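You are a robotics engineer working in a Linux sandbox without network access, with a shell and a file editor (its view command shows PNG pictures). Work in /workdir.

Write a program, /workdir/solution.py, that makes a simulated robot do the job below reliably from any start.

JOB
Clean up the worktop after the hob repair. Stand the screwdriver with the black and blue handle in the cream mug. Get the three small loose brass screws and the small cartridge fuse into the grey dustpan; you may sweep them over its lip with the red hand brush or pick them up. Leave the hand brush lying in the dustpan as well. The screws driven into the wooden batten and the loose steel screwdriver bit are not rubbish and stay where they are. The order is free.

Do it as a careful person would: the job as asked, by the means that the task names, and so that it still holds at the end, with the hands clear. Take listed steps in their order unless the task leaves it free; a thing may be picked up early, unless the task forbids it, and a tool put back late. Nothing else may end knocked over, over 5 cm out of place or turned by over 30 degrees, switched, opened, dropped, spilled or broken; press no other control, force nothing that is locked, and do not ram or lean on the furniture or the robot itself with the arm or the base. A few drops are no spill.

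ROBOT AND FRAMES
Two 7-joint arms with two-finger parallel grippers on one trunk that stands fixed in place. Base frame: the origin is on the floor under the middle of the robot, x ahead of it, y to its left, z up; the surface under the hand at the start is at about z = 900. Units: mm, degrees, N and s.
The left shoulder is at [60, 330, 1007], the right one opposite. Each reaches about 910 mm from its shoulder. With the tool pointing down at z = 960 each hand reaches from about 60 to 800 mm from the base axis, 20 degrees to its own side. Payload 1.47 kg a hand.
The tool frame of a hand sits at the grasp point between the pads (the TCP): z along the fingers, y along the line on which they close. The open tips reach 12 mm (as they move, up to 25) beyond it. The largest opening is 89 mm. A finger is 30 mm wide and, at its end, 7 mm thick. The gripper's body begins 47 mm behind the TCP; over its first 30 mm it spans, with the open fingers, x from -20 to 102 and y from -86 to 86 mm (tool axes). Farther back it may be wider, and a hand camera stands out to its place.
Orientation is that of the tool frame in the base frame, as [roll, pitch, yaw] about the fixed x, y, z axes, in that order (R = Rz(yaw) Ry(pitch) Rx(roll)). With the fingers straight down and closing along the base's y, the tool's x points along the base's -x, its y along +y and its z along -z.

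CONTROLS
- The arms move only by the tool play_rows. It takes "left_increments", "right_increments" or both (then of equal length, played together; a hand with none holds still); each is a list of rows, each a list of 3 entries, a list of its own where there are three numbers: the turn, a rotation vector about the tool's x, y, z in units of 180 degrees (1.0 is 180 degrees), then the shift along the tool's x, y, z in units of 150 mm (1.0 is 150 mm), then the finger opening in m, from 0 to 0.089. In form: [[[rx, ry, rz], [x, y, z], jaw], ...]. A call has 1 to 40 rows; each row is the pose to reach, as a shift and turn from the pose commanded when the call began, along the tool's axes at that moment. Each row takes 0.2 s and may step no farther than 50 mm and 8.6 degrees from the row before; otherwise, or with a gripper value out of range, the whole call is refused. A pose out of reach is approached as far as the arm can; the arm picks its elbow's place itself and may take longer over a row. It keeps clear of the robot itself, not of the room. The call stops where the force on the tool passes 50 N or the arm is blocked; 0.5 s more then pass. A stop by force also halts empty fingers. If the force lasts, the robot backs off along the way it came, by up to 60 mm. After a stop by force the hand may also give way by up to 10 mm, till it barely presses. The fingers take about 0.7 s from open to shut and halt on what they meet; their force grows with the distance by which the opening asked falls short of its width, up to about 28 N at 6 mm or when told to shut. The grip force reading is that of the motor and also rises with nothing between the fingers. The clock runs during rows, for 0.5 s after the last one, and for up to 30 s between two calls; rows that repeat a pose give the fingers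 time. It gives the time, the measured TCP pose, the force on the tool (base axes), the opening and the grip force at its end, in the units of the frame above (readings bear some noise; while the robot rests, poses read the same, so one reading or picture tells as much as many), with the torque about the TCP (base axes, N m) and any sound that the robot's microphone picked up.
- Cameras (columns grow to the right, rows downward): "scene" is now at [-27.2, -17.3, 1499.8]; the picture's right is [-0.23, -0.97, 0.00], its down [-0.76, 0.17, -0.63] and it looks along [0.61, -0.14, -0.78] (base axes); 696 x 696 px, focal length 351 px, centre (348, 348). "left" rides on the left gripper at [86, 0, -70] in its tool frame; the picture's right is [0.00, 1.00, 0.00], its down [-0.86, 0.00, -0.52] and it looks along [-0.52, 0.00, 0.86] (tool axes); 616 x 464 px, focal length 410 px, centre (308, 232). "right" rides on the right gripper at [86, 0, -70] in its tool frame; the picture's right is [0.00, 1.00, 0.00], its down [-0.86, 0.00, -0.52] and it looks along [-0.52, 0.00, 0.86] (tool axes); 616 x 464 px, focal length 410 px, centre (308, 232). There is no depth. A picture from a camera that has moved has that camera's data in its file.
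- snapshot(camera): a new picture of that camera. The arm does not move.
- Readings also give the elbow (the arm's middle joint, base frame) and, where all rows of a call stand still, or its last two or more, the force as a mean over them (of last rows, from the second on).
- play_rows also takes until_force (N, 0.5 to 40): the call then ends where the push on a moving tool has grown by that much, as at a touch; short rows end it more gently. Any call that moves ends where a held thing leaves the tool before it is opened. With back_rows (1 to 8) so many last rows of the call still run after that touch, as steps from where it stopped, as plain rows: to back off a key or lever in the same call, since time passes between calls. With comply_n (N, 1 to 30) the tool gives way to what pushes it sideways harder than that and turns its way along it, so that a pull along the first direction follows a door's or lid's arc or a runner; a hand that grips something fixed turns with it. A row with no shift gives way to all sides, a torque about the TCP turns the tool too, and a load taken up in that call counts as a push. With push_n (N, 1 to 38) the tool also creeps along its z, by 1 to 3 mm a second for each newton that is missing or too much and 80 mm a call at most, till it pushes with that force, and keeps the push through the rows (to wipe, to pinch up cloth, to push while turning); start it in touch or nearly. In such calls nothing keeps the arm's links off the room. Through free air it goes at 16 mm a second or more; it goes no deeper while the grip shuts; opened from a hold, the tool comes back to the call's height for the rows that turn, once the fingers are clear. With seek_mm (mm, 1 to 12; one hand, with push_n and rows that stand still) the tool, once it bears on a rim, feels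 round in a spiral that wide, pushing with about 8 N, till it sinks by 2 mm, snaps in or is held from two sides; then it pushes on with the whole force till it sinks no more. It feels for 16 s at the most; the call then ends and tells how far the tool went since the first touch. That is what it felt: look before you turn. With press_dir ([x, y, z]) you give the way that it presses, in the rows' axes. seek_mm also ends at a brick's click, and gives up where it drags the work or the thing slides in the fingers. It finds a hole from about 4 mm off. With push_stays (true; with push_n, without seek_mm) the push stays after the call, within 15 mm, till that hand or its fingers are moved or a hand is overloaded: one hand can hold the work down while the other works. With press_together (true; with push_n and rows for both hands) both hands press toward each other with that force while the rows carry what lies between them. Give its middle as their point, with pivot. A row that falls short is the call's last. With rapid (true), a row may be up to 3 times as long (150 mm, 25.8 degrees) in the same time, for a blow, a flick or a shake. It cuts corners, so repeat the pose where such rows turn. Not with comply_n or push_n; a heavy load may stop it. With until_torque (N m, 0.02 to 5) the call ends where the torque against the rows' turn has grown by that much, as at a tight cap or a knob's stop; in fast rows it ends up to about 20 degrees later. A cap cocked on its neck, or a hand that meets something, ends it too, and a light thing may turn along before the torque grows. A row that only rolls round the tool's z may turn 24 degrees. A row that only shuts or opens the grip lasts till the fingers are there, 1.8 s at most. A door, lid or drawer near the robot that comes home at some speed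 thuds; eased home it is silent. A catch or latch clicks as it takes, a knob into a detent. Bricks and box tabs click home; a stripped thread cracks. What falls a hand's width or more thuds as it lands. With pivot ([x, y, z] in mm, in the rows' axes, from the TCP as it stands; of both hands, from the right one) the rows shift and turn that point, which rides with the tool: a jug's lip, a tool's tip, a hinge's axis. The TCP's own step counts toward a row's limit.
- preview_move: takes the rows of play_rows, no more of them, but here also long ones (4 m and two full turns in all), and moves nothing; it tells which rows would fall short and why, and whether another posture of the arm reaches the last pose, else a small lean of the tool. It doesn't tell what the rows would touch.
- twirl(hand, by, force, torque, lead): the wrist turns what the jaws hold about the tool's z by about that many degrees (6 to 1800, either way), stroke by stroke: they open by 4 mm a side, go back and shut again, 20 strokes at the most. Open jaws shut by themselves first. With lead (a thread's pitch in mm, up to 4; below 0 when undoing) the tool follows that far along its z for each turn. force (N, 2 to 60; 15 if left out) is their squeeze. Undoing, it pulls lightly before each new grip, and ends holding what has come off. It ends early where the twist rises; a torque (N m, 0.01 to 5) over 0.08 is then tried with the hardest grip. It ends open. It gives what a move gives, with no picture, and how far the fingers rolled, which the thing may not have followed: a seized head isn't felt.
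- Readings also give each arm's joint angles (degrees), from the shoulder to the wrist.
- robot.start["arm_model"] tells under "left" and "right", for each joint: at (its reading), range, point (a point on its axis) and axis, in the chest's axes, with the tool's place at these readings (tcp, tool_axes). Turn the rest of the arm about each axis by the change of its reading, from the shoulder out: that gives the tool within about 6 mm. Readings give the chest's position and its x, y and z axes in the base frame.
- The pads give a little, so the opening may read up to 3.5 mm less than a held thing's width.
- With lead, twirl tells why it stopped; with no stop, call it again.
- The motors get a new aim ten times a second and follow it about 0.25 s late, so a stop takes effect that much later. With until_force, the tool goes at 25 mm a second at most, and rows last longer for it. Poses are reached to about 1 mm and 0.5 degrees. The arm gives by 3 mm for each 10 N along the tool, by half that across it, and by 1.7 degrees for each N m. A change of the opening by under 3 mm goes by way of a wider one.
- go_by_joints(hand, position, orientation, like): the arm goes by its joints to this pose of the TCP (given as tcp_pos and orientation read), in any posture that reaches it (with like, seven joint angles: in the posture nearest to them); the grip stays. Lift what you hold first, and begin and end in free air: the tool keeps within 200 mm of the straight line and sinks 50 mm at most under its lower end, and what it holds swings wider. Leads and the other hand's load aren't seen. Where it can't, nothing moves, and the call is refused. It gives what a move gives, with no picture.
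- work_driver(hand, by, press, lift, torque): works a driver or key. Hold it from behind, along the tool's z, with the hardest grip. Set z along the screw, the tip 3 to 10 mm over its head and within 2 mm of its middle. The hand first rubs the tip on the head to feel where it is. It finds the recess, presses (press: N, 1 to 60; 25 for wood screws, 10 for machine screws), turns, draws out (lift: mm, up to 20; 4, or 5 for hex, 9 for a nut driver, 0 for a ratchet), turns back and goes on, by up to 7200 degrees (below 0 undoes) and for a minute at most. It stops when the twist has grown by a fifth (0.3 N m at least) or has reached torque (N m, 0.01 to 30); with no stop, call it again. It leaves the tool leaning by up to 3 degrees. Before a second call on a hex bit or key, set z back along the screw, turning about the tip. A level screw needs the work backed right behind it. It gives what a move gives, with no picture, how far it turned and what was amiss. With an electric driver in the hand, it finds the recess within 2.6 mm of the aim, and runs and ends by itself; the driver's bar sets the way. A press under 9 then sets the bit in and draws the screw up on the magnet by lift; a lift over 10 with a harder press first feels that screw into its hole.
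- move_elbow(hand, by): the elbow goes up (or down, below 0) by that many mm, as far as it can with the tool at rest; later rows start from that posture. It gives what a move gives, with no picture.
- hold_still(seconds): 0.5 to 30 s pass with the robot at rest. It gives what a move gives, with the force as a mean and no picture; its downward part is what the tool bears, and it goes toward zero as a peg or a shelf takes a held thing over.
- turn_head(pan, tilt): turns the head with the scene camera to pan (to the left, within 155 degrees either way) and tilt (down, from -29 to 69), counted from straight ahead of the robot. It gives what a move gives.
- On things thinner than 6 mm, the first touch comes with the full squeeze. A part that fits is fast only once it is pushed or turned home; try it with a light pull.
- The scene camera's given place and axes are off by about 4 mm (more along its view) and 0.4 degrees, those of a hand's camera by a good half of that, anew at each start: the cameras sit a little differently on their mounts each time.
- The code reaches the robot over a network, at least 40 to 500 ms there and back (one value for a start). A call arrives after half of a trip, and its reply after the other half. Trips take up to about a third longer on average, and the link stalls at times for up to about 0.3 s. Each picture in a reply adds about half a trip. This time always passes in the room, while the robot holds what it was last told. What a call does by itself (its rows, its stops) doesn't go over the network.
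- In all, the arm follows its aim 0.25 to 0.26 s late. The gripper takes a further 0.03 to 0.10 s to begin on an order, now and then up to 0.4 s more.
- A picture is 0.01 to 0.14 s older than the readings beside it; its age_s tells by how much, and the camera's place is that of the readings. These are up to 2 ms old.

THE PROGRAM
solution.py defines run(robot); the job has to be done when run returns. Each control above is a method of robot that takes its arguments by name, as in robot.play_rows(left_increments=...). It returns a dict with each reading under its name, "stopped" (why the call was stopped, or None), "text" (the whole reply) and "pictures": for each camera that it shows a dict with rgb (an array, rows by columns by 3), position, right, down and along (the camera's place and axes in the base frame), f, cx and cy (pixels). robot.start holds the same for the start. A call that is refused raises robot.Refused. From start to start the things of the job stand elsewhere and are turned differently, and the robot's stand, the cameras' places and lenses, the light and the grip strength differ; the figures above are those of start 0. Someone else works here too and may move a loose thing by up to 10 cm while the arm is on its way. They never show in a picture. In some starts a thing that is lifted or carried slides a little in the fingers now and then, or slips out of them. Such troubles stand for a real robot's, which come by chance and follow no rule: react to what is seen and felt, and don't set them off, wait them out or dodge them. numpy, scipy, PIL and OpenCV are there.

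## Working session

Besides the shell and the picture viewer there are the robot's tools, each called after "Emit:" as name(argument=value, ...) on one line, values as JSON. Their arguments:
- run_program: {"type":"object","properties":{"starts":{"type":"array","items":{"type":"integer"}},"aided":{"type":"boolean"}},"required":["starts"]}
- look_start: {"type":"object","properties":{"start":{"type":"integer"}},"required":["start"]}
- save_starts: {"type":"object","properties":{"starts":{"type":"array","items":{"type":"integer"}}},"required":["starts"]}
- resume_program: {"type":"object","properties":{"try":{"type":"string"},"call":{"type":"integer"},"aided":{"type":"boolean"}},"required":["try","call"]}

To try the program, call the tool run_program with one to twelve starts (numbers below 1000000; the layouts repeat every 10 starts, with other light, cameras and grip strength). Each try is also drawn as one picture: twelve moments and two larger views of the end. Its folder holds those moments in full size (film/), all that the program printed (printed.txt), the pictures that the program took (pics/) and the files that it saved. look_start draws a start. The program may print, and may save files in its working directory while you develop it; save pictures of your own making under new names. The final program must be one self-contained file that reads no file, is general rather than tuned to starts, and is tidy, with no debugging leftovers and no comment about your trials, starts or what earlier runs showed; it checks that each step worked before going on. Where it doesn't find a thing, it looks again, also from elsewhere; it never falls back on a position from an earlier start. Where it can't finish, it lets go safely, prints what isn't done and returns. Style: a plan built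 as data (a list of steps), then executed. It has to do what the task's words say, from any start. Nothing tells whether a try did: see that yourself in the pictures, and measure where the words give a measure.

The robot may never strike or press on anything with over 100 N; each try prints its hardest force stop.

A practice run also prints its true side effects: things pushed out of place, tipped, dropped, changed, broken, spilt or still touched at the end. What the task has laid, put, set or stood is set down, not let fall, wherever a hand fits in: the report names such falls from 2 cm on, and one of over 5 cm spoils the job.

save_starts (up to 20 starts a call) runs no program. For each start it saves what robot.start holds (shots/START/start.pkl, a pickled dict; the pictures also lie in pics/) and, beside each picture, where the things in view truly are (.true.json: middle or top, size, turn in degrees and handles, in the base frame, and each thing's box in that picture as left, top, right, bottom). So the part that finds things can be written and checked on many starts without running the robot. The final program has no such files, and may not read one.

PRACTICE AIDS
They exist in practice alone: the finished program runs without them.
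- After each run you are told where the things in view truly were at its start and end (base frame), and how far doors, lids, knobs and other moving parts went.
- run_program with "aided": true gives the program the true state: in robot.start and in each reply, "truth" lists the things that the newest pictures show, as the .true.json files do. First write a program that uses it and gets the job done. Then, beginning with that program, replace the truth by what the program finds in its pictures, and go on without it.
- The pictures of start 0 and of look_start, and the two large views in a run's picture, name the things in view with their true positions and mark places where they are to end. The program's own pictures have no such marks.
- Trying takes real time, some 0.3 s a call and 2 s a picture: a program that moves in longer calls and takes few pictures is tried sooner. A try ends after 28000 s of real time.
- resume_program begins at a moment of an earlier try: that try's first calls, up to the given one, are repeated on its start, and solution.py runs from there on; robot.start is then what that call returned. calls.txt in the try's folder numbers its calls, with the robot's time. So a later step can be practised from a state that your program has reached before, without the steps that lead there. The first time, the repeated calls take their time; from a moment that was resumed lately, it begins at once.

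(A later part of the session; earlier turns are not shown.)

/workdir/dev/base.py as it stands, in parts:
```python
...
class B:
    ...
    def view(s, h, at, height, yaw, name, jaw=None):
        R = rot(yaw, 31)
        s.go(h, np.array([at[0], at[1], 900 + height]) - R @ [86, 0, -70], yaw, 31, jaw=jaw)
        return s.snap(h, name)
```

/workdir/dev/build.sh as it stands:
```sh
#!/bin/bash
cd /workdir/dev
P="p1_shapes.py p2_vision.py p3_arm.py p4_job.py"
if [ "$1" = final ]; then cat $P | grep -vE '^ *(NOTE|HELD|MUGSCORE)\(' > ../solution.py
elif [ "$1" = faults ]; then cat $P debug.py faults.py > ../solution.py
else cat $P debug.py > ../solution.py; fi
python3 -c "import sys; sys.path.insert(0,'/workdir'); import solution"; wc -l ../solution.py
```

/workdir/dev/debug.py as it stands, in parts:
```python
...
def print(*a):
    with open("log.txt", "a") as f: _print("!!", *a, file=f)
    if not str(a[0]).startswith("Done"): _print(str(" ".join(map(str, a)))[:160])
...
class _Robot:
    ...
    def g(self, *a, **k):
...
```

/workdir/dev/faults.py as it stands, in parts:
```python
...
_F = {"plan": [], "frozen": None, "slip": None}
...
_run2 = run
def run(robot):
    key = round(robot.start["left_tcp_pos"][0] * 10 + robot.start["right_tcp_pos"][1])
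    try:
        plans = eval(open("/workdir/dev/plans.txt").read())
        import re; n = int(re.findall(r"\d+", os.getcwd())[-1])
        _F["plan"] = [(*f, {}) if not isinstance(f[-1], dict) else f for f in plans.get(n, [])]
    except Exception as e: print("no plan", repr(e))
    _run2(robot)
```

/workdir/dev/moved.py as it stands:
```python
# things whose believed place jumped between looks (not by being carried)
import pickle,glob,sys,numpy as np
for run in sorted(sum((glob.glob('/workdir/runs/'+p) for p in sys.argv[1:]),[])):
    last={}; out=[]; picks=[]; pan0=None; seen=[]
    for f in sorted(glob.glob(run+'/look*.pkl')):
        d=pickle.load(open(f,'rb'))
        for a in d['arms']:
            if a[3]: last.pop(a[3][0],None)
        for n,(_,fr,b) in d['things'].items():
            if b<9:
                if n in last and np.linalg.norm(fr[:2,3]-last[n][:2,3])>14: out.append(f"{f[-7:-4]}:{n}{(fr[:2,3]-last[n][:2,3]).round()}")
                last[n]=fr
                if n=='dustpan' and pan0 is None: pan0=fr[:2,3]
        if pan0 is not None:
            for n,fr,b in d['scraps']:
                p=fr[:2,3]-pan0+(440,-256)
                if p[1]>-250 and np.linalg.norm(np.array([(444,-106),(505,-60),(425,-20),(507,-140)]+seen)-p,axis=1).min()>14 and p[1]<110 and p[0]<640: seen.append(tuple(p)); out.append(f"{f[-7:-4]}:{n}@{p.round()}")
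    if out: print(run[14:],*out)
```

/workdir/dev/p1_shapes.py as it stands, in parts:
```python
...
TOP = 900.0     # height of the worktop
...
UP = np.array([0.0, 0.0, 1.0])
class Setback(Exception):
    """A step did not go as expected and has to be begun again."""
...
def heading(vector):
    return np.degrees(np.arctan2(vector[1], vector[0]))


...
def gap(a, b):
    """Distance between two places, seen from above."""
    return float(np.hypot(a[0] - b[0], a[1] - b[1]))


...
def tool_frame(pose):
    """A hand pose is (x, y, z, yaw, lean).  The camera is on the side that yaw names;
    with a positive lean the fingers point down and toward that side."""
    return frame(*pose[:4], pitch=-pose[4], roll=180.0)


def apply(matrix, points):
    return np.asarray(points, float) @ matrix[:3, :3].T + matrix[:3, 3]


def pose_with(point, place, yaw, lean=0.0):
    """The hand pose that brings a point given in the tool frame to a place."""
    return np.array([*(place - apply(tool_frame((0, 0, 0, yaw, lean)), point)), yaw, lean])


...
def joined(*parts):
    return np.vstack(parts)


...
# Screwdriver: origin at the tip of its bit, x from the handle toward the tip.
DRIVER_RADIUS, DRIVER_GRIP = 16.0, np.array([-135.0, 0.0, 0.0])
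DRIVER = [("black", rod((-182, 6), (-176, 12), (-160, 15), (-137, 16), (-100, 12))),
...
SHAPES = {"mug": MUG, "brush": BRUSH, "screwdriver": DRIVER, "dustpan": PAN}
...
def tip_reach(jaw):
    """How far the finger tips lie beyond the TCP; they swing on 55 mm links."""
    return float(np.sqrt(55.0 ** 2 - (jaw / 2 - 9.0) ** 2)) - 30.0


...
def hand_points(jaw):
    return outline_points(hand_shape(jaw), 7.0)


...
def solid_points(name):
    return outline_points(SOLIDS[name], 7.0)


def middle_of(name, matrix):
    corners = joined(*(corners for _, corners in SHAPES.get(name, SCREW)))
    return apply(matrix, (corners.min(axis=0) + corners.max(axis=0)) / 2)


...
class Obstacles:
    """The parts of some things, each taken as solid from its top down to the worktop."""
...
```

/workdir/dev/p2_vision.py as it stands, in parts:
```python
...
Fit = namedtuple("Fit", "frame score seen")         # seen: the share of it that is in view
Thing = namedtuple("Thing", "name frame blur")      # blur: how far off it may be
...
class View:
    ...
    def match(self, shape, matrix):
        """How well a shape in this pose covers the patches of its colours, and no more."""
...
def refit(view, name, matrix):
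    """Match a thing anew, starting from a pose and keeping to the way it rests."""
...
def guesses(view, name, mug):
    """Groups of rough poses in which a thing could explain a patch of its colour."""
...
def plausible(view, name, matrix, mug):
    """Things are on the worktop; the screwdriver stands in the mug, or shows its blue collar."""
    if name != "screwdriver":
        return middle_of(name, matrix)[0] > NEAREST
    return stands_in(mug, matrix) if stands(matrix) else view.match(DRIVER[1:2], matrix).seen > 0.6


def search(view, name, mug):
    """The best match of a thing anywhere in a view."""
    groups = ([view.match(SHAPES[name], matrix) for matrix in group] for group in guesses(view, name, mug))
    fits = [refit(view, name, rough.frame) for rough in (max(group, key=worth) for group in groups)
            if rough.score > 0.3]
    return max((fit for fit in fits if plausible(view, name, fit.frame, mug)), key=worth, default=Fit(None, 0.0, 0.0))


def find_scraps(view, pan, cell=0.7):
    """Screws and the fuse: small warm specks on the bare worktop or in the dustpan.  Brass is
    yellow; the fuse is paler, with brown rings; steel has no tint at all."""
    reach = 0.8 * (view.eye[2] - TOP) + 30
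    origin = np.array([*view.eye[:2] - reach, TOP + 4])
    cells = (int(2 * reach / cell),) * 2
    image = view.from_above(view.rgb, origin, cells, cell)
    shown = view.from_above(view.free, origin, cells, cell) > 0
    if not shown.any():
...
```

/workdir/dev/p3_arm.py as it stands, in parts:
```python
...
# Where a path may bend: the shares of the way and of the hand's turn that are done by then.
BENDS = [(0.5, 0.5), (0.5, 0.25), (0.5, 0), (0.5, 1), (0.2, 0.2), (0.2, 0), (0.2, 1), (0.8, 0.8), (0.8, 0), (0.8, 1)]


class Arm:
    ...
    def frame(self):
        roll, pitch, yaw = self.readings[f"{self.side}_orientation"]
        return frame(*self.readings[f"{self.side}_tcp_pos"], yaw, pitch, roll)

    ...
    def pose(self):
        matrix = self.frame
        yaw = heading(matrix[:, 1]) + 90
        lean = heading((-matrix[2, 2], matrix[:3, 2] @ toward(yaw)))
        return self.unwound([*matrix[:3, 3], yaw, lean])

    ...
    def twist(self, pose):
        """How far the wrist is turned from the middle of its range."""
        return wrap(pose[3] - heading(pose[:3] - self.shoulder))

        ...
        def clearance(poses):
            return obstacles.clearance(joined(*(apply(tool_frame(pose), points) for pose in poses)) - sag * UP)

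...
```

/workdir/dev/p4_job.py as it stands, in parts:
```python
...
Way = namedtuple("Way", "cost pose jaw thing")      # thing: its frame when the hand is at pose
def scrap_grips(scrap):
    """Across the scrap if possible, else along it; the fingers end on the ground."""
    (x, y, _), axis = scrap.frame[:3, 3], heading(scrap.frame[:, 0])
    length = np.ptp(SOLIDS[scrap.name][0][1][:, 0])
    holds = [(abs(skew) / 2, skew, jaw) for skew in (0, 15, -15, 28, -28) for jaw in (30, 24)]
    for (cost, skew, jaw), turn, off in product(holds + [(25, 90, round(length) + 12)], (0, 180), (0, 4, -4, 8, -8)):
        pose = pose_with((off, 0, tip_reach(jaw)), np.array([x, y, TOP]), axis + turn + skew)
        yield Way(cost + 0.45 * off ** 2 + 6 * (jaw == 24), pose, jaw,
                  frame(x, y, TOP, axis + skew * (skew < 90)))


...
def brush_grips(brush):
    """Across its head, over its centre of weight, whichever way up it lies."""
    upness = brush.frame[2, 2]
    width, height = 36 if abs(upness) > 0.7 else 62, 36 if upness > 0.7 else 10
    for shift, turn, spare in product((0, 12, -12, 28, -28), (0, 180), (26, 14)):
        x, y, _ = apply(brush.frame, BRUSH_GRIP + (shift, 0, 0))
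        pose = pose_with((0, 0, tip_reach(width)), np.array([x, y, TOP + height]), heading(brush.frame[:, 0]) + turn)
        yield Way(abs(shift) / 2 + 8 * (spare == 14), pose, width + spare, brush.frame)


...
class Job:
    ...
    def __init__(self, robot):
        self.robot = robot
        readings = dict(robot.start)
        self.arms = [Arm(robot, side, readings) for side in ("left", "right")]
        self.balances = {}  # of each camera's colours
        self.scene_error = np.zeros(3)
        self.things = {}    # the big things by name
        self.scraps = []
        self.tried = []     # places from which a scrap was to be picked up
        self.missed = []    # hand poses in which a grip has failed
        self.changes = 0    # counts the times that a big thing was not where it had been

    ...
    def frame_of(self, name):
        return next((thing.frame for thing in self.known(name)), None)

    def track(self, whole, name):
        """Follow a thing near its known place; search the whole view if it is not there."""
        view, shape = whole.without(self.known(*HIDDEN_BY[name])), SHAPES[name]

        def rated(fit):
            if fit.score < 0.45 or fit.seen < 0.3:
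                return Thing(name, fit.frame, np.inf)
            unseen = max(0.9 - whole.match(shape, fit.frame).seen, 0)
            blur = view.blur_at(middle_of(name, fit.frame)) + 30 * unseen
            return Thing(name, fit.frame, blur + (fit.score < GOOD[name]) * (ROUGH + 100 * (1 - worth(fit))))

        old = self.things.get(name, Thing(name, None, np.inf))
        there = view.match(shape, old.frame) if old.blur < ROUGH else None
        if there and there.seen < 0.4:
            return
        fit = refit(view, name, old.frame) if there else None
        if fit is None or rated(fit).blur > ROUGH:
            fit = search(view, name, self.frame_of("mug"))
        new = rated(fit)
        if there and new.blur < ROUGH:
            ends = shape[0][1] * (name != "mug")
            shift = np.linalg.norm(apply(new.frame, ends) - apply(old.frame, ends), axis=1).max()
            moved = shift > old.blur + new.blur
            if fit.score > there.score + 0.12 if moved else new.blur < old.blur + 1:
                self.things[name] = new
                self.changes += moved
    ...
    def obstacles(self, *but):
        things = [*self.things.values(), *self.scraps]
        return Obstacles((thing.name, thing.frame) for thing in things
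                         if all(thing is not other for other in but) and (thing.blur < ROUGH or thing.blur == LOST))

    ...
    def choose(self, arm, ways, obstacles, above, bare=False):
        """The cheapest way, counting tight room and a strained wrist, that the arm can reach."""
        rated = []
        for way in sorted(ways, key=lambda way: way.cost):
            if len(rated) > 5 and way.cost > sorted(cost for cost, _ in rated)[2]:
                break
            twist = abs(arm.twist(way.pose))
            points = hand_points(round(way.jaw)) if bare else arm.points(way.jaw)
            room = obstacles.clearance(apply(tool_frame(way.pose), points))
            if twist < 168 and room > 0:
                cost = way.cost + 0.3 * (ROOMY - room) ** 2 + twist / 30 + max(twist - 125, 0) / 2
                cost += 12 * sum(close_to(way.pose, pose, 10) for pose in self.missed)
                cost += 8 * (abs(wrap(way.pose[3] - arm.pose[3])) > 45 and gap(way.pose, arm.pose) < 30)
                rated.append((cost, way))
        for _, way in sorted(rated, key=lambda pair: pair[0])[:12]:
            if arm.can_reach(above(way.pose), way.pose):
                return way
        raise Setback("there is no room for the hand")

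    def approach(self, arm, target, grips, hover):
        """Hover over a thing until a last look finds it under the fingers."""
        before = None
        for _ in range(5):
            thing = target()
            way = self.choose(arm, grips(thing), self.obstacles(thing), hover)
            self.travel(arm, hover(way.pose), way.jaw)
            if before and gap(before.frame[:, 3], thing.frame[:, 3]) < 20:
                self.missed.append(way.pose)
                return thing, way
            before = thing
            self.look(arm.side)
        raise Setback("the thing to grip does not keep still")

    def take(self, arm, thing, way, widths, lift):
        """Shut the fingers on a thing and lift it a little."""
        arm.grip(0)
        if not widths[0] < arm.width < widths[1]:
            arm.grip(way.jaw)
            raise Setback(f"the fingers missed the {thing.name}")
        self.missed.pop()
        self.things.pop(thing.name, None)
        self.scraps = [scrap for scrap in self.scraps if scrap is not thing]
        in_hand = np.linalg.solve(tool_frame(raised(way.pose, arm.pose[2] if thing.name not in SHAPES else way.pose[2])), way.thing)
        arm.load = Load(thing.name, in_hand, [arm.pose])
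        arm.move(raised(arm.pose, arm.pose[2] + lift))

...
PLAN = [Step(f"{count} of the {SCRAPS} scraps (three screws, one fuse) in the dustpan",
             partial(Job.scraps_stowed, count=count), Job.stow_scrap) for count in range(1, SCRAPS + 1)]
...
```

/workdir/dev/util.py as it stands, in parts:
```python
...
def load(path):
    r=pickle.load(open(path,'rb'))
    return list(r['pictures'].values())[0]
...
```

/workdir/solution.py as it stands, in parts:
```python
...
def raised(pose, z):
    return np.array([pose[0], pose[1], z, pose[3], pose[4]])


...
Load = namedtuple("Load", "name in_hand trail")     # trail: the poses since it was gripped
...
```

```bash
cd /workdir/dev; python3 - <<'E'
s=open('p2_vision.py').read()
old=s[s.index('def search('):s.index('def find_scraps(')]
new='''def search(view, name, mug, last=None):
    """The best match of a thing anywhere in a view, or in the neighbourhood of its last pose."""
    fits = [Fit(None, 0.0, 0.0)]
    for group in guesses(view, name, mug):
        rough = max((view.match(SHAPES[name], matrix) for matrix in group), key=worth)
        if rough.score > 0.3 and (last is None or gap(rough.frame[:, 3], last[:, 3]) < 300):
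            fit = refit(view, name, rough.frame)
            if plausible(view, name, fit.frame, mug):
                fits.append(fit)
    return max(fits, key=worth)


'''
s=s.replace(old,new); open('p2_vision.py','w').write(s)
s=open('p4_job.py').read()
s=s.replace('fit = search(view, name, self.frame_of("mug"))','fit = search(view, name, self.frame_of("mug"), self.frame_of(name))')
s=s.replace('"""Follow a thing near its known place; search the whole view if it is not there."""','"""Follow a thing at its known place; search for it if it is not there."""')
open('p4_job.py','w').write(s)
E
./build.sh; python3 moved.py '016_*'; for r in ../runs/016_*; do echo -n "${r#*start}: "; grep held $r/log.txt | awk '{gsub(/[\[\]]/," "); printf "%d,%d ", $(NF-4), $(NF)}'| cut -c1-70; done
```

```text
1253 ../solution.py
016_start15523 179:screwdriver[ 1. 14.]
016_start38745 187:screwdriver[ 2. 23.]
016_start7412 172:screwdriver[ 9. 25.]
016_start91290 174:screwdriver[-6. 22.]
101305: -1,0 0,0 -1,1 -1,1 -2,2 -2,2 
15523: -2,0 -2,0 -2,2 -3,3 -3,4 0,0 
211413: -1,4 0,0 0,0 0,1 0,1 -1,2 
24634: -2,2 -2,2 -2,3 -3,3 -3,4 0,0 
3301: -2,-4 0,0 0,1 -1,0 -1,3 -2,3 0,0 0,-2 -1,-2 -1,-1 -1,-1 -2,0 -2,1 -1,-
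38745: -3,1 -3,1 -3,1 -4,2 -3,3 0,0 
51856: -3,0 -3,0 -3,0 -4,2 -4,1 -4,2 
64967: 0,0 0,-2 0,-1 0,0 -2,4 0,1 
71078: 0,2 0,2 0,3 -1,4 0,0 0,0 
7412: 0,5 0,0 0,0 0,0 0,1 0,1 
81189: -1,0 -1,0 -1,0 -2,0 -1,1 -2,1 
91290: -2,5 0,-1 0,0 0,0 0,1 0,1 
```

```bash
cd /workdir/dev; ls ../runs/016_start3301 | grep -v look; python3 - <<'E'
import sys; sys.path.insert(0,'/workdir/dev')
from rp import *
import collections
R=collections.defaultdict(list)
for run in sorted(glob.glob('/workdir/runs/009_*')+glob.glob('/workdir/runs/01[0-6]_*')):
    n=int(run.split('start')[1]); T={}
    for f in sorted(glob.glob(run+'/look*.pkl'))[:7]:
        for k,t in pickle.load(open(f,'rb'))['things'].items():
            if t[2]<9: T[k]=middle_of(k,t[1])[:2]
    if len(T)==4: R[n%10].append((n,np.array([T[k] for k in SHAPES])))
for l,v in sorted(R.items()):
    m=np.median([x for _,x in v],axis=0)
    print(l,len(v),[(n,np.linalg.norm(x-m,axis=1).round().tolist()) for n,x in v if np.linalg.norm(x-m,axis=1).max()>8])
E
```

```text
calls.txt
film
film.png
log.txt
pics
printed.txt
solution.py
0 4 []
1 5 []
2 7 [(202, [2.0, 2.0, 3.0, 93.0]), (202, [2.0, 3.0, 2.0, 92.0])]
3 8 []
4 5 []
5 7 []
6 5 []
7 4 []
8 4 []
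9 3 []
```

```bash
cd /workdir/dev; cat > t18.py <<'E'
# random layouts: is there room for every grip?
from rp import *
rng=np.random.default_rng(int(sys.argv[1]))
class A(Arm):
    def __init__(s,side,shift):
        s.side=side; s.sign=1 if side=='left' else -1; s.shoulder=np.array([60.,330*s.sign,1007]); s.load=None
    pose=np.array([330.,0,1200,0,0]); width=30.
    def can_reach(s,*p): return True
class J(Job):
    def __init__(s): s.missed=[]
fails={}; N=0; rooms=[]
while N<int(sys.argv[2]):
    sh=np.array([*rng.choice([-50,0,50],2),0.])
    mug=frame(rng.uniform(430,555)+sh[0],rng.uniform(40,140)+sh[1],TOP,rng.uniform(-180,180))
    brush=frame(rng.uniform(325,375)+sh[0],rng.uniform(-80,70)+sh[1],TOP,rng.choice([-90,90])+rng.uniform(-12,12))
    S=[Thing(n,frame(x+sh[0],y+sh[1],TOP,a),3) for n,x,y,a in (('fuse',507,-140,0),('screw',444,-106,40),('screw',505,-60,0),('screw',425,-20,0))]
    T={'mug':Thing('mug',mug,3),'brush':Thing('brush',brush,3),'dustpan':Thing('dustpan',frame(440+sh[0],-256+sh[1],TOP,-90),3)}
    flat=lambda t: apply(t.frame,solid_points(t.name))*(1,1,0)+TOP*UP
    if Obstacles([('mug',mug)]).clearance(joined(flat(T['brush']),*map(flat,S)))<8 or Obstacles([('brush',brush)]).clearance(joined(*map(flat,S)))<8: continue
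    N+=1; j=J(); j.things=T; j.scraps=S; arm=A('right',sh)
    for i,t in enumerate([*S,T['brush']]):
        try:
            w=j.choose(arm,(brush_grips if t.name=='brush' else scrap_grips)(t),j.obstacles(t),lambda p:p)
            r=j.obstacles(t).clearance(apply(tool_frame(w.pose),hand_points(round(w.jaw)))); rooms.append(r)
            if r<4: fails.setdefault(('tight',i),[]).append(round(r,1))
        except Setback:
            fails.setdefault(('none',i),[]).append((*(mug[:2,3]-sh[:2]).round().astype(int).tolist(),round(heading(mug[:,0])),*(brush[:2,3]-sh[:2]).round().astype(int).tolist()))
        j.scraps=[s for s in j.scraps if s is not t]
print(N,{k:(len(v),v[:6]) for k,v in fails.items()})
E
python3 t18.py 1 200 > /tmp/a.txt & python3 t18.py 2 200 > /tmp/b.txt; wait; cat /tmp/a.txt /tmp/b.txt | sed 's/np.float64//g'
```

```text
200 {('none', 3): (5, [(454, 48, 128, 368, 51), (435, 53, 110, 355, -48), (443, 56, 71, 366, 15), (433, 44, 5, 354, 11), (430, 61, -76, 353, -22)]), ('tight', 4): (1, [(0.4)]), ('tight', 3): (5, [(2.0), (0.7), (2.3), (4.0), (3.8)]), ('none', 4): (1, [(443, 56, 71, 366, 15)])}
200 {('none', 3): (3, [(437, 61, 23, 364, -70), (454, 87, -115, 365, 12), (450, 58, -70, 366, -11)]), ('tight', 3): (3, [(3.6), (1.0), (1.5)]), ('tight', 4): (1, [(0.4)])}
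```

```bash
cd /workdir/dev; python3 - <<'E'
s=open('t18.py').read()
s=s.replace("fails={}; N=0","""def lean_grips(scrap):
    (x, y, _), axis = scrap.frame[:3, 3], heading(scrap.frame[:, 0])
    for turn,skew,jaw,lean in product((0,180),(0,20,-20,90),(24,30),(18,-18)):
        pose = pose_with((-9*np.sign(lean), 0, tip_reach(jaw)), np.array([x, y, TOP+2]), axis + turn + skew, lean)
        yield Way(40+abs(skew)/2, pose, jaw, None)
def room(j,arm,t,g,*but):
    ob=j.obstacles(t,*but)
    return round(float(max(ob.clearance(apply(tool_frame(w.pose),hand_points(round(w.jaw)))) for w in g(t) if abs(arm.twist(w.pose))<168)),1)
fails={}; N=0""")
s=s.replace("rng.uniform(430,555)","rng.uniform(430,470)").replace("rng.uniform(40,140)","rng.uniform(40,90)")
s=s.replace("        except Setback:\n","        except Setback:\n            if i<4: print(i,'no brush',room(j,arm,t,scrap_grips,T['brush']),'lean',room(j,arm,t,lean_grips),'both',room(j,arm,t,lean_grips,T['brush']),end=' | ')\n")
s=s.replace("(len(v),v[:6])","len(v)")
open('t19.py','w').write(s)
E
python3 t19.py 1 70 > /tmp/a.txt & python3 t19.py 2 70 > /tmp/b.txt; wait; cat /tmp/a.txt /tmp/b.txt
```

```text
3 no brush 15.0 lean -4.1 both 13.6 | 3 no brush 14.1 lean -0.6 both 13.9 | 3 no brush 15.0 lean -3.1 both 15.0 | 3 no brush 15.0 lean -3.1 both 11.8 | 3 no brush 11.2 lean 0.7 both 4.8 | 3 no brush 15.0 lean -5.8 both 15.0 | 3 no brush -2.4 lean -2.8 both -2.8 | 70 {('tight', 4): 2, ('tight', 3): 11, ('none', 4): 2, ('none', 3): 7}
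3 no brush -1.3 lean -0.5 both 1.5 | 3 no brush 15.0 lean -3.1 both 10.8 | 3 no brush -5.6 lean -5.4 both -4.6 | 3 no brush 15.0 lean -2.4 both 15.0 | 3 no brush -5.4 lean 1.9 both 1.9 | 3 no brush 12.1 lean -3.2 both 5.6 | 3 no brush 10.8 lean -5.6 both 3.9 | 3 no brush 15.0 lean -4.7 both 15.0 | 3 no brush 15.0 lean -5.2 both 13.2 | 3 no brush -0.8 lean -1.8 both -1.8 | 70 {('tight', 3): 10, ('none', 3): 10, ('tight', 4): 1}
```

```bash
cd /workdir/dev; python3 - <<'E'
s=open('faults.py').read()
s=s.replace('''    _run2(robot)''','''    if any(f[0] == "order" for f in _F["plan"]): PLAN.insert(2, PLAN.pop(4))
    _run2(robot)''')
open('faults.py','w').write(s)
s=open('p4_job.py').read()
s=s.replace('''            else:
                return way
        raise Setback(f"the {vessel} is not where it was")''','''            else:
                self.tried_poses += [way.pose] * (arm.load.name in SHAPES)
                return way
        raise Setback(f"the {vessel} is not where it was")''') if False else s
open('p4_job.py','w').write(s)
E
cat > plans.txt <<'E'
{221: [("order",0,0)], 223: [("order",0,0)]}
E
./build.sh faults
```

```text
1331 ../solution.py
```

Emit:
run_program(starts=[3301,38745,221,223], aided=true)

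```text
start 3301: the program ran to its end; ended at 253 s after 184 calls; force stops 0; side effects: none; picture: runs/017_start3301/film.png
truly, at the start (base frame, mm): bit screwdriver middle [622.0, 303.0, 914.0], turned 108.0 degrees; case screw middle [444.0, -107.0, 904.0], turned -50.0 degrees; dustpan middle [440.0, -428.0, 932.0], turned 90.0 degrees; case screw middle [505.0, -60.0, 904.0], turned -90.0 degrees; case screw middle [425.0, -20.0, 904.0], turned -90.0 degrees; 13 amp fuse middle [507.0, -140.0, 903.0], turned -90.0 degrees; hand brush middle [362.0, 61.0, 939.0], turned 86.0 degrees; mug middle [487.0, 131.0, 947.0], turned 17.0 degrees; front right outer spade middle [713.0, 565.0, 937.0], turned 80.0 degrees; black test lead middle [657.0, -48.0, 905.0]; small heating element middle [705.0, 465.0, 934.0], turned 80.0 degrees; front right inner spade middle [737.0, 559.0, 936.0], turned 80.0 degrees; front right black wire middle [735.0, 592.0, 930.0]; black test probe middle [717.0, -184.0, 907.0], turned -90.0 degrees; red test probe middle [717.0, -160.0, 907.0], turned -90.0 degrees
truly, at the end (base frame, mm): bit screwdriver middle [469.0, 107.0, 993.0], turned 159.0 degrees; dustpan middle [440.0, -428.0, 932.0], turned 90.0 degrees; case screw middle [415.0, -430.0, 907.0], turned 176.0 degrees; 13 amp fuse middle [371.0, -429.0, 906.0], turned -180.0 degrees; hand brush middle [392.0, -367.0, 943.0], turned 0.0 degrees
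truly, parts that move: meter dial turns from 0 (shut) to 165 (open) degrees: 0 at the start, 0 to 0 on the way, 0 at the end; top tool drawer slides from 0 (shut) to 420 (open) mm: 0 at the start, 0 to 0 on the way, 0 at the end; second tool drawer slides from 0 (shut) to 420 (open) mm: 0 at the start, 0 to 0 on the way, 0 at the end
END calls 184 time 252.5 cpu 26

start 38745: the program ran to its end; ended at 320 s after 186 calls; force stops 0; side effects: none; picture: runs/017_start38745/film.png
truly, at the start (base frame, mm): bit screwdriver middle [672.0, 253.0, 914.0], turned 108.0 degrees; case screw middle [494.0, -157.0, 904.0], turned -50.0 degrees; dustpan middle [490.0, -478.0, 932.0], turned 90.0 degrees; case screw middle [555.0, -110.0, 904.0], turned -90.0 degrees; case screw middle [475.0, -70.0, 904.0], turned -90.0 degrees; 13 amp fuse middle [557.0, -190.0, 903.0], turned -90.0 degrees; hand brush middle [379.0, 18.0, 939.0], turned -82.0 degrees; front right outer spade middle [763.0, 515.0, 937.0], turned 80.0 degrees; small heating element middle [755.0, 415.0, 934.0], turned 80.0 degrees
truly, at the end (base frame, mm): bit screwdriver middle [552.0, 33.0, 992.0], turned -178.0 degrees; dustpan middle [490.0, -478.0, 932.0], turned 90.0 degrees; hand brush middle [540.0, -419.0, 943.0], turned 180.0 degrees
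truly, parts that move: meter dial turns from 0 (shut) to 165 (open) degrees: 0 at the start, 0 to 0 on the way, 0 at the end; top tool drawer slides from 0 (shut) to 420 (open) mm: 0 at the start, 0 to 0 on the way, 0 at the end; second tool drawer slides from 0 (shut) to 420 (open) mm: 0 at the start, 0 to 0 on the way, 0 at the end
END calls 186 time 319.7 cpu 26

start 221: the program ran to its end; ended at 268 s after 190 calls; force stops 0; side effects: none; picture: runs/017_start221/film.png
truly, at the start (base frame, mm): bit screwdriver middle [622.0, 303.0, 914.0], turned 108.0 degrees; mug top [470.0, 126.0, 907.0], turned 17.0 degrees; case screw middle [444.0, -107.0, 904.0], turned -50.0 degrees; dustpan middle [440.0, -428.0, 932.0], turned 90.0 degrees; case screw middle [505.0, -60.0, 904.0], turned -90.0 degrees; case screw middle [425.0, -20.0, 904.0], turned -90.0 degrees; 13 amp fuse middle [507.0, -140.0, 903.0], turned -90.0 degrees; hand brush middle [362.0, 61.0, 939.0], turned 86.0 degrees; mug middle [487.0, 131.0, 947.0], turned 17.0 degrees; black lead plug middle [673.0, 82.0, 943.0], turned -90.0 degrees; red lead plug middle [673.0, 58.0, 943.0], turned -90.0 degrees; black test lead middle [657.0, -48.0, 905.0]; meter dial middle [728.0, 70.0, 939.0], turned to 0.0 degrees (shut 0.0, open 165.0)
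truly, at the end (base frame, mm): bit screwdriver middle [472.0, 107.0, 992.0], turned 155.0 degrees; dustpan middle [440.0, -428.0, 932.0], turned 90.0 degrees; case screw middle [420.0, -435.0, 907.0], turned -179.0 degrees; 13 amp fuse middle [373.0, -431.0, 906.0], turned 180.0 degrees; hand brush middle [396.0, -371.0, 943.0], turned 0.0 degrees
truly, parts that move: meter dial turns from 0 (shut) to 165 (open) degrees: 0 at the start, 0 to 0 on the way, 0 at the end; top tool drawer slides from 0 (shut) to 420 (open) mm: 0 at the start, 0 to 0 on the way, 0 at the end; second tool drawer slides from 0 (shut) to 420 (open) mm: 0 at the start, 0 to 0 on the way, 0 at the end
END calls 190 time 268.2 cpu 31

start 223: the program ran to its end; ended at 286 s after 198 calls; force stops 0; side effects: none; picture: runs/017_start223/film.png
truly, at the start (base frame, mm): bit screwdriver middle [672.0, 353.0, 914.0], turned 108.0 degrees; case screw middle [494.0, -56.0, 904.0], turned -50.0 degrees; dustpan middle [490.0, -378.0, 932.0], turned 90.0 degrees; case screw middle [555.0, -10.0, 904.0], turned -90.0 degrees; case screw middle [475.0, 30.0, 904.0], turned -90.0 degrees; 13 amp fuse middle [557.0, -90.0, 903.0], turned -90.0 degrees; hand brush middle [390.0, 91.0, 939.0], turned -90.0 degrees; mug middle [490.0, 111.0, 947.0], turned 85.0 degrees
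truly, at the end (base frame, mm): bit screwdriver middle [488.0, 74.0, 992.0], turned 171.0 degrees; dustpan middle [490.0, -378.0, 932.0], turned 90.0 degrees; 13 amp fuse middle [425.0, -380.0, 906.0], turned -180.0 degrees; hand brush middle [544.0, -323.0, 943.0], turned -180.0 degrees
truly, parts that move: meter dial turns from 0 (shut) to 165 (open) degrees: 0 at the start, 0 to 0 on the way, 0 at the end; top tool drawer slides from 0 (shut) to 420 (open) mm: 0 at the start, 0 to 0 on the way, 0 at the end; second tool drawer slides from 0 (shut) to 420 (open) mm: 0 at the start, 0 to 0 on the way, 0 at the end
END calls 198 time 286.2 cpu 35
```

```bash
cd /workdir/dev; cat ends.py | head -30; for r in ../runs/017_*; do echo -n "${r#*start}: "; grep -c "!! Done" $r/log.txt; done; python3 ends.py '017_*'
```

```text
# last look at the pan and at the mug of each run, raw crops
from rp import *
ims=[]
for run in sorted(sum((glob.glob('/workdir/runs/'+p) for p in sys.argv[1:]),[])):
    fs=sorted(glob.glob(run+'/look*.pkl')); got={}
    for f in fs[::-1]:
        d,v=get(f)
        if d['camera']=='scene': continue
        for name,pt,size in (('dustpan',(110,0,0),(330,260)),('mug',(0,0,70),(190,260))):
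            if name in got or name not in d['things']: continue
            p=apply(d['things'][name].frame,pt)
            if gap(p,v.eye)<110: got[name]=cv2.getRectSubPix(d['rgb'],size,tuple(map(float,v.project(p)[0])))
        if len(got)==2: break
    im=np.hstack([got.get('mug',np.zeros((260,190,3),np.uint8)),got.get('dustpan',np.zeros((260,330,3),np.uint8))]); cv2.putText(im,run[14:].split('start')[-1],(3,16),0,.6,(255,255,0),2); ims.append(im)
sheet(ims,3,'v.png')
221: 6
223: 6
3301: 6
38745: 6
```

View /workdir/dev/v.png

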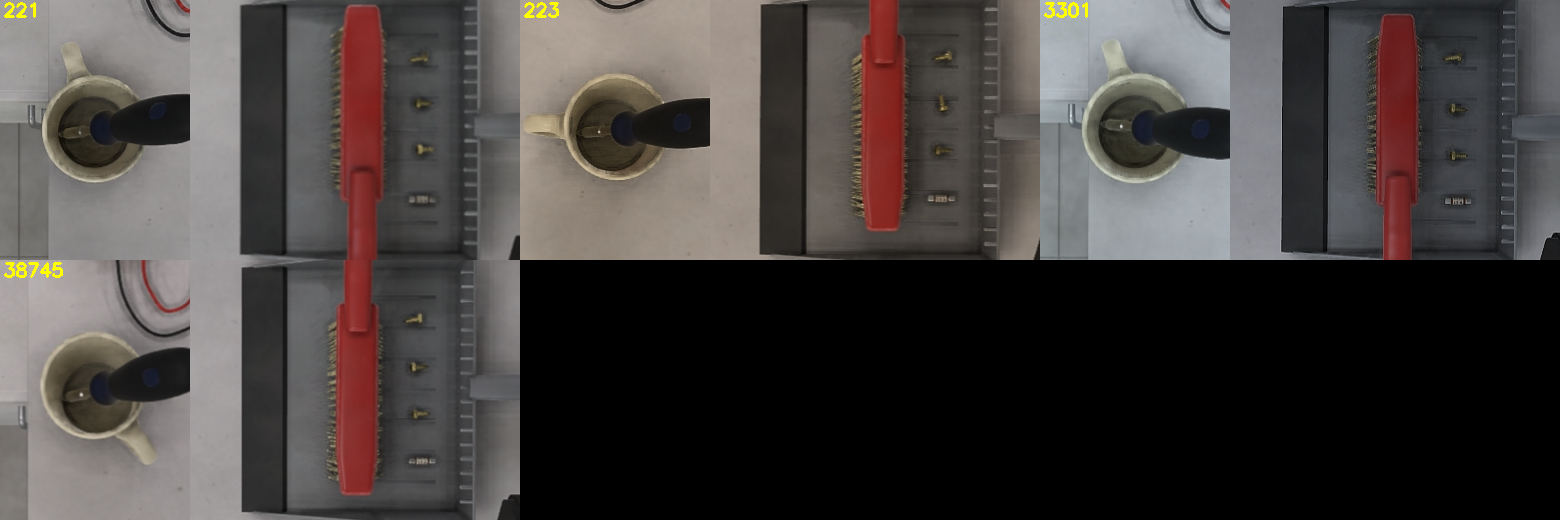

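```bash
cd /workdir/dev; python3 - <<'E'
s=open('p4_job.py').read()
s=s.replace('''        self.tried = []     # places from which a scrap was to be picked up
        self.missed = []    # hand poses in which a grip has failed
''','''        self.tried = []     # places from which a scrap was to be picked up
        self.used = []      # hand poses for gripping and putting down; a second go prefers others
''')
s=s.replace("for pose in self.missed)","for pose in self.used)").replace("self.missed.append(way.pose)","self.used.append(way.pose)")
s=s.replace("        self.missed.pop()\n","        self.used.remove(way.pose)\n") if False else s.replace("        self.missed.pop()\n","        self.used.pop()\n")
s=s.replace('''            else:
                return way
        raise Setback(f"the {vessel} is not where it was")''','''            else:
                self.used.append(way.pose)
                return way
        raise Setback(f"the {vessel} is not where it was")''')
s=s.replace('''        in_hand = np.linalg.solve(tool_frame(raised(way.pose, arm.pose[2] if thing.name not in SHAPES else way.pose[2])), way.thing)
        arm.load = Load(thing.name, in_hand, [arm.pose])
''','''        pose = way.pose if thing.name in SHAPES else raised(way.pose, arm.pose[2])
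        arm.load = Load(thing.name, np.linalg.solve(tool_frame(pose), way.thing), [arm.pose])
''')
s=s.replace('''    for (cost, skew, jaw), turn, off in product(holds + [(25, 90, round(length) + 12)], (0, 180), (0, 4, -4, 8, -8)):
''','''    holds.append((25, 90, round(length) + 12))
    for (cost, skew, jaw), turn, off in product(holds, (0, 180), (0, 4, -4, 8, -8)):
''')
open('p4_job.py','w').write(s)
E
./build.sh final; cd ..; python3 -m pyflakes solution.py 2>&1 | head; awk 'length>116 {print FILENAME": "FNR": "length}' solution.py; python3 - <<'E'
import re,ast
src=open('/workdir/solution.py').read(); t=ast.parse(src)
names=[n.name for n in ast.walk(t) if isinstance(n,(ast.FunctionDef,ast.ClassDef))]+[x.id for n in t.body if isinstance(n,ast.Assign) for tg in n.targets for x in ast.walk(tg) if isinstance(x,ast.Name)]+[a.asname or a.name for n in t.body if isinstance(n,(ast.Import,ast.ImportFrom)) for a in n.names]
print('unused',[n for n in names if len(re.findall(r'\b'+re.escape(n)+r'\b',src))<2])
E
sed -n '/^# -.* the job/,/def track_scraps/p' solution.py
```

```text
1178 ../solution.py
python3.13: No module named pyflakes
solution.py: 541: 117
solution.py: 705: 117
unused ['DRIVER_RADIUS']
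# ---------------------------------------------------------------- the job

LOOK_HEIGHT = 400.0     # of a hand camera over the worktop
SCRAP_RANGE = 500.0     # around the dustpan: as far as the arm that fills it can also pick up
POSTS = [np.array([x, y, TOP]) for x in (470.0, 640.0) for y in (-30.0, -330.0, 270.0, -630.0, 570.0)]
GOOD = {"mug": 0.85, "brush": 0.68, "screwdriver": 0.62, "dustpan": 0.72}    # scores of a sure match
HIDDEN_BY = {"mug": ("screwdriver", "brush"), "dustpan": ("brush", "screwdriver"),
             "brush": ("mug",), "screwdriver": ("dustpan",)}
SURE, ROUGH, LOST = 9.0, 30.0, 200.0    # blurs: fit to act on, fit to steer by, no longer seen there


class Job:
    """What is known of the worktop, and the skills that tidy it."""

    def __init__(self, robot):
        self.robot = robot
        readings = dict(robot.start)
        self.arms = [Arm(robot, side, readings) for side in ("left", "right")]
        self.balances = {}  # of each camera's colours
        self.scene_error = np.zeros(3)
        self.things = {}    # the big things by name
        self.scraps = []
        self.tried = []     # places from which a scrap was to be picked up
        self.used = []      # hand poses for gripping and putting down; a second go prefers others
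        self.changes = 0    # counts the times that a big thing was not where it had been

    # ---- seeing

    def picture(self, camera):
        """A new view, with the robot left out of it."""
        picture = self.robot.snapshot(camera=camera)["pictures"][camera]
        if camera not in self.balances:
            self.balances[camera] = balance_of(picture["rgb"])
        view = View(picture, self.balances[camera])
        view.eye -= self.scene_error * (camera == "scene")
        for arm in self.arms:
            view.cover(view.free, hand_shape(arm.width), arm.frame, 8 if arm.side == camera else 3)
            if arm.side != camera:
                view.cover(view.free, arm.links(), np.eye(4), 3)
        return view

    def look(self, camera):
        """Bring what is known up to date with a new picture."""
        view, hidden = self.picture(camera), []
        for arm in self.arms:
            if arm.load and arm.load.name == "screwdriver":
                in_hand = refit_held(self.picture(arm.side), arm.frame, arm.load.in_hand)
                if np.linalg.norm((in_hand - arm.load.in_hand)[:3, 3]) > 9:
                    arm.load = arm.load._replace(in_hand=in_hand)
                    self.changes += 1
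            if arm.load and arm.load.name in SHAPES:
                hidden.append(Thing(arm.load.name, arm.frame @ arm.load.in_hand, 0))
        view = view.without(hidden)
        for name in SHAPES:
            if all(name != load.name for load in hidden):
                self.track(view, name)
        if camera != "scene":
            self.track_scraps(view.without(self.known("mug", "brush", "screwdriver")))
        return view

    def align(self, overview):
        """The scene camera sits a little off on its mount; what the hands have seen tells how far."""
        errors = []
        for name, matrix, blur in self.things.values():
            if blur < SURE:
                fit = refit(overview.without(self.known(*HIDDEN_BY[name])), name, matrix)
                error = apply(fit.frame - matrix, SHAPES[name][0][1].mean(axis=0))
                if fit.score > GOOD[name] and fit.seen > 0.6 and np.linalg.norm(error) < 35:
                    errors.append(error * (1, 1, 0))
        if errors:
            self.scene_error += np.median(errors, axis=0)

    def known(self, *names):
        return [self.things[name] for name in names if name in self.things and self.things[name].blur < ROUGH]

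    def frame_of(self, name):
        return next((thing.frame for thing in self.known(name)), None)

    def track(self, whole, name):
        """Follow a thing at its known place; search for it if it is not there."""
        view, shape = whole.without(self.known(*HIDDEN_BY[name])), SHAPES[name]

        def rated(fit):
            if fit.score < 0.45 or fit.seen < 0.3:
                return Thing(name, fit.frame, np.inf)
            unseen = max(0.9 - whole.match(shape, fit.frame).seen, 0)
            blur = view.blur_at(middle_of(name, fit.frame)) + 30 * unseen
            return Thing(name, fit.frame, blur + (fit.score < GOOD[name]) * (ROUGH + 100 * (1 - worth(fit))))

        old = self.things.get(name, Thing(name, None, np.inf))
        there = view.match(shape, old.frame) if old.blur < ROUGH else None
        if there and there.seen < 0.4:
            return
        fit = refit(view, name, old.frame) if there else None
        if fit is None or rated(fit).blur > ROUGH:
            fit = search(view, name, self.frame_of("mug"), self.frame_of(name))
        new = rated(fit)
        if there and new.blur < ROUGH:
            ends = shape[0][1] * (name != "mug")
            shift = np.linalg.norm(apply(new.frame, ends) - apply(old.frame, ends), axis=1).max()
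            moved = shift > old.blur + new.blur
            if fit.score > there.score + 0.12 if moved else new.blur < old.blur + 1:
                self.things[name] = new
                self.changes += moved
        elif there and there.score < GOOD[name] - 0.3:
            self.things[name] = new if new.blur < LOST else old._replace(blur=LOST)
            self.changes += 1
        elif new.blur < old.blur:
            self.things[name] = new

    def track_scraps(self, view):
```

```bash
cd /workdir/dev; python3 - <<'E'
s=open('p1_shapes.py').read()
s=s.replace("DRIVER_RADIUS, DRIVER_GRIP = 16.0, np.array([-135.0, 0.0, 0.0])","DRIVER_GRIP = np.array([-135.0, 0.0, 0.0])"); open('p1_shapes.py','w').write(s)
s=open('p3_arm.py').read()
s=s.replace("BENDS = [(0.5, 0.5), (0.5, 0.25), (0.5, 0), (0.5, 1), (0.2, 0.2), (0.2, 0), (0.2, 1), (0.8, 0.8), (0.8, 0), (0.8, 1)]","BENDS = [(0.5, 0.5), (0.5, 0.25), (0.5, 0), (0.5, 1),\n         (0.2, 0.2), (0.2, 0), (0.2, 1), (0.8, 0.8), (0.8, 0), (0.8, 1)]"); open('p3_arm.py','w').write(s)
s=open('p4_job.py').read()
s=s.replace('''        pose = pose_with((0, 0, tip_reach(width)), np.array([x, y, TOP + height]), heading(brush.frame[:, 0]) + turn)
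        yield Way(abs(shift) / 2 + 8 * (spare == 14), pose, width + spare, brush.frame)''','''        pose = pose_with((0, 0, tip_reach(width)), np.array([x, y, TOP + height]), axis + turn)
        yield Way(abs(shift) / 2 + 8 * (spare == 14), pose, width + spare, brush.frame)''')
s=s.replace('''    upness = brush.frame[2, 2]
    width, height = 36 if abs(upness) > 0.7 else 62, 36 if upness > 0.7 else 10
''','''    axis, upness = heading(brush.frame[:, 0]), brush.frame[2, 2]
    width = 36 if abs(upness) > 0.7 else 62
    height = 36 if upness > 0.7 else 10
''')
s=s.replace('''            if fit.score > there.score + 0.12 if moved else new.blur < old.blur + 1:
''','''            if (fit.score > there.score + 0.12) if moved else (new.blur < old.blur + 1):
''')
s=s.replace('''        """The cheapest way, counting tight room and a strained wrist, that the arm can reach."""''','''        """The cheapest way, counting tight room and a strained wrist, that the arm can reach.
        With bare, room is needed for the hand alone and not for its load."""''')
open('p4_job.py','w').write(s)
E
./build.sh final; cd ..; grep -n -i "start \|trial\|NOTE\|debug\|open(" solution.py | cut -c1-140; ls runs/017_start3301/pics | tail -8; md5sum solution.py
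```

```text
1181 ../solution.py
1015:        """Open the fingers and note where the load is left."""
195_left.json
195_left.png
197_left.json
197_left.png
201_right.json
201_right.png
204_right.json
204_right.png
ab3e1d2f8b256f374c09af7cb0806eb5  solution.py
```

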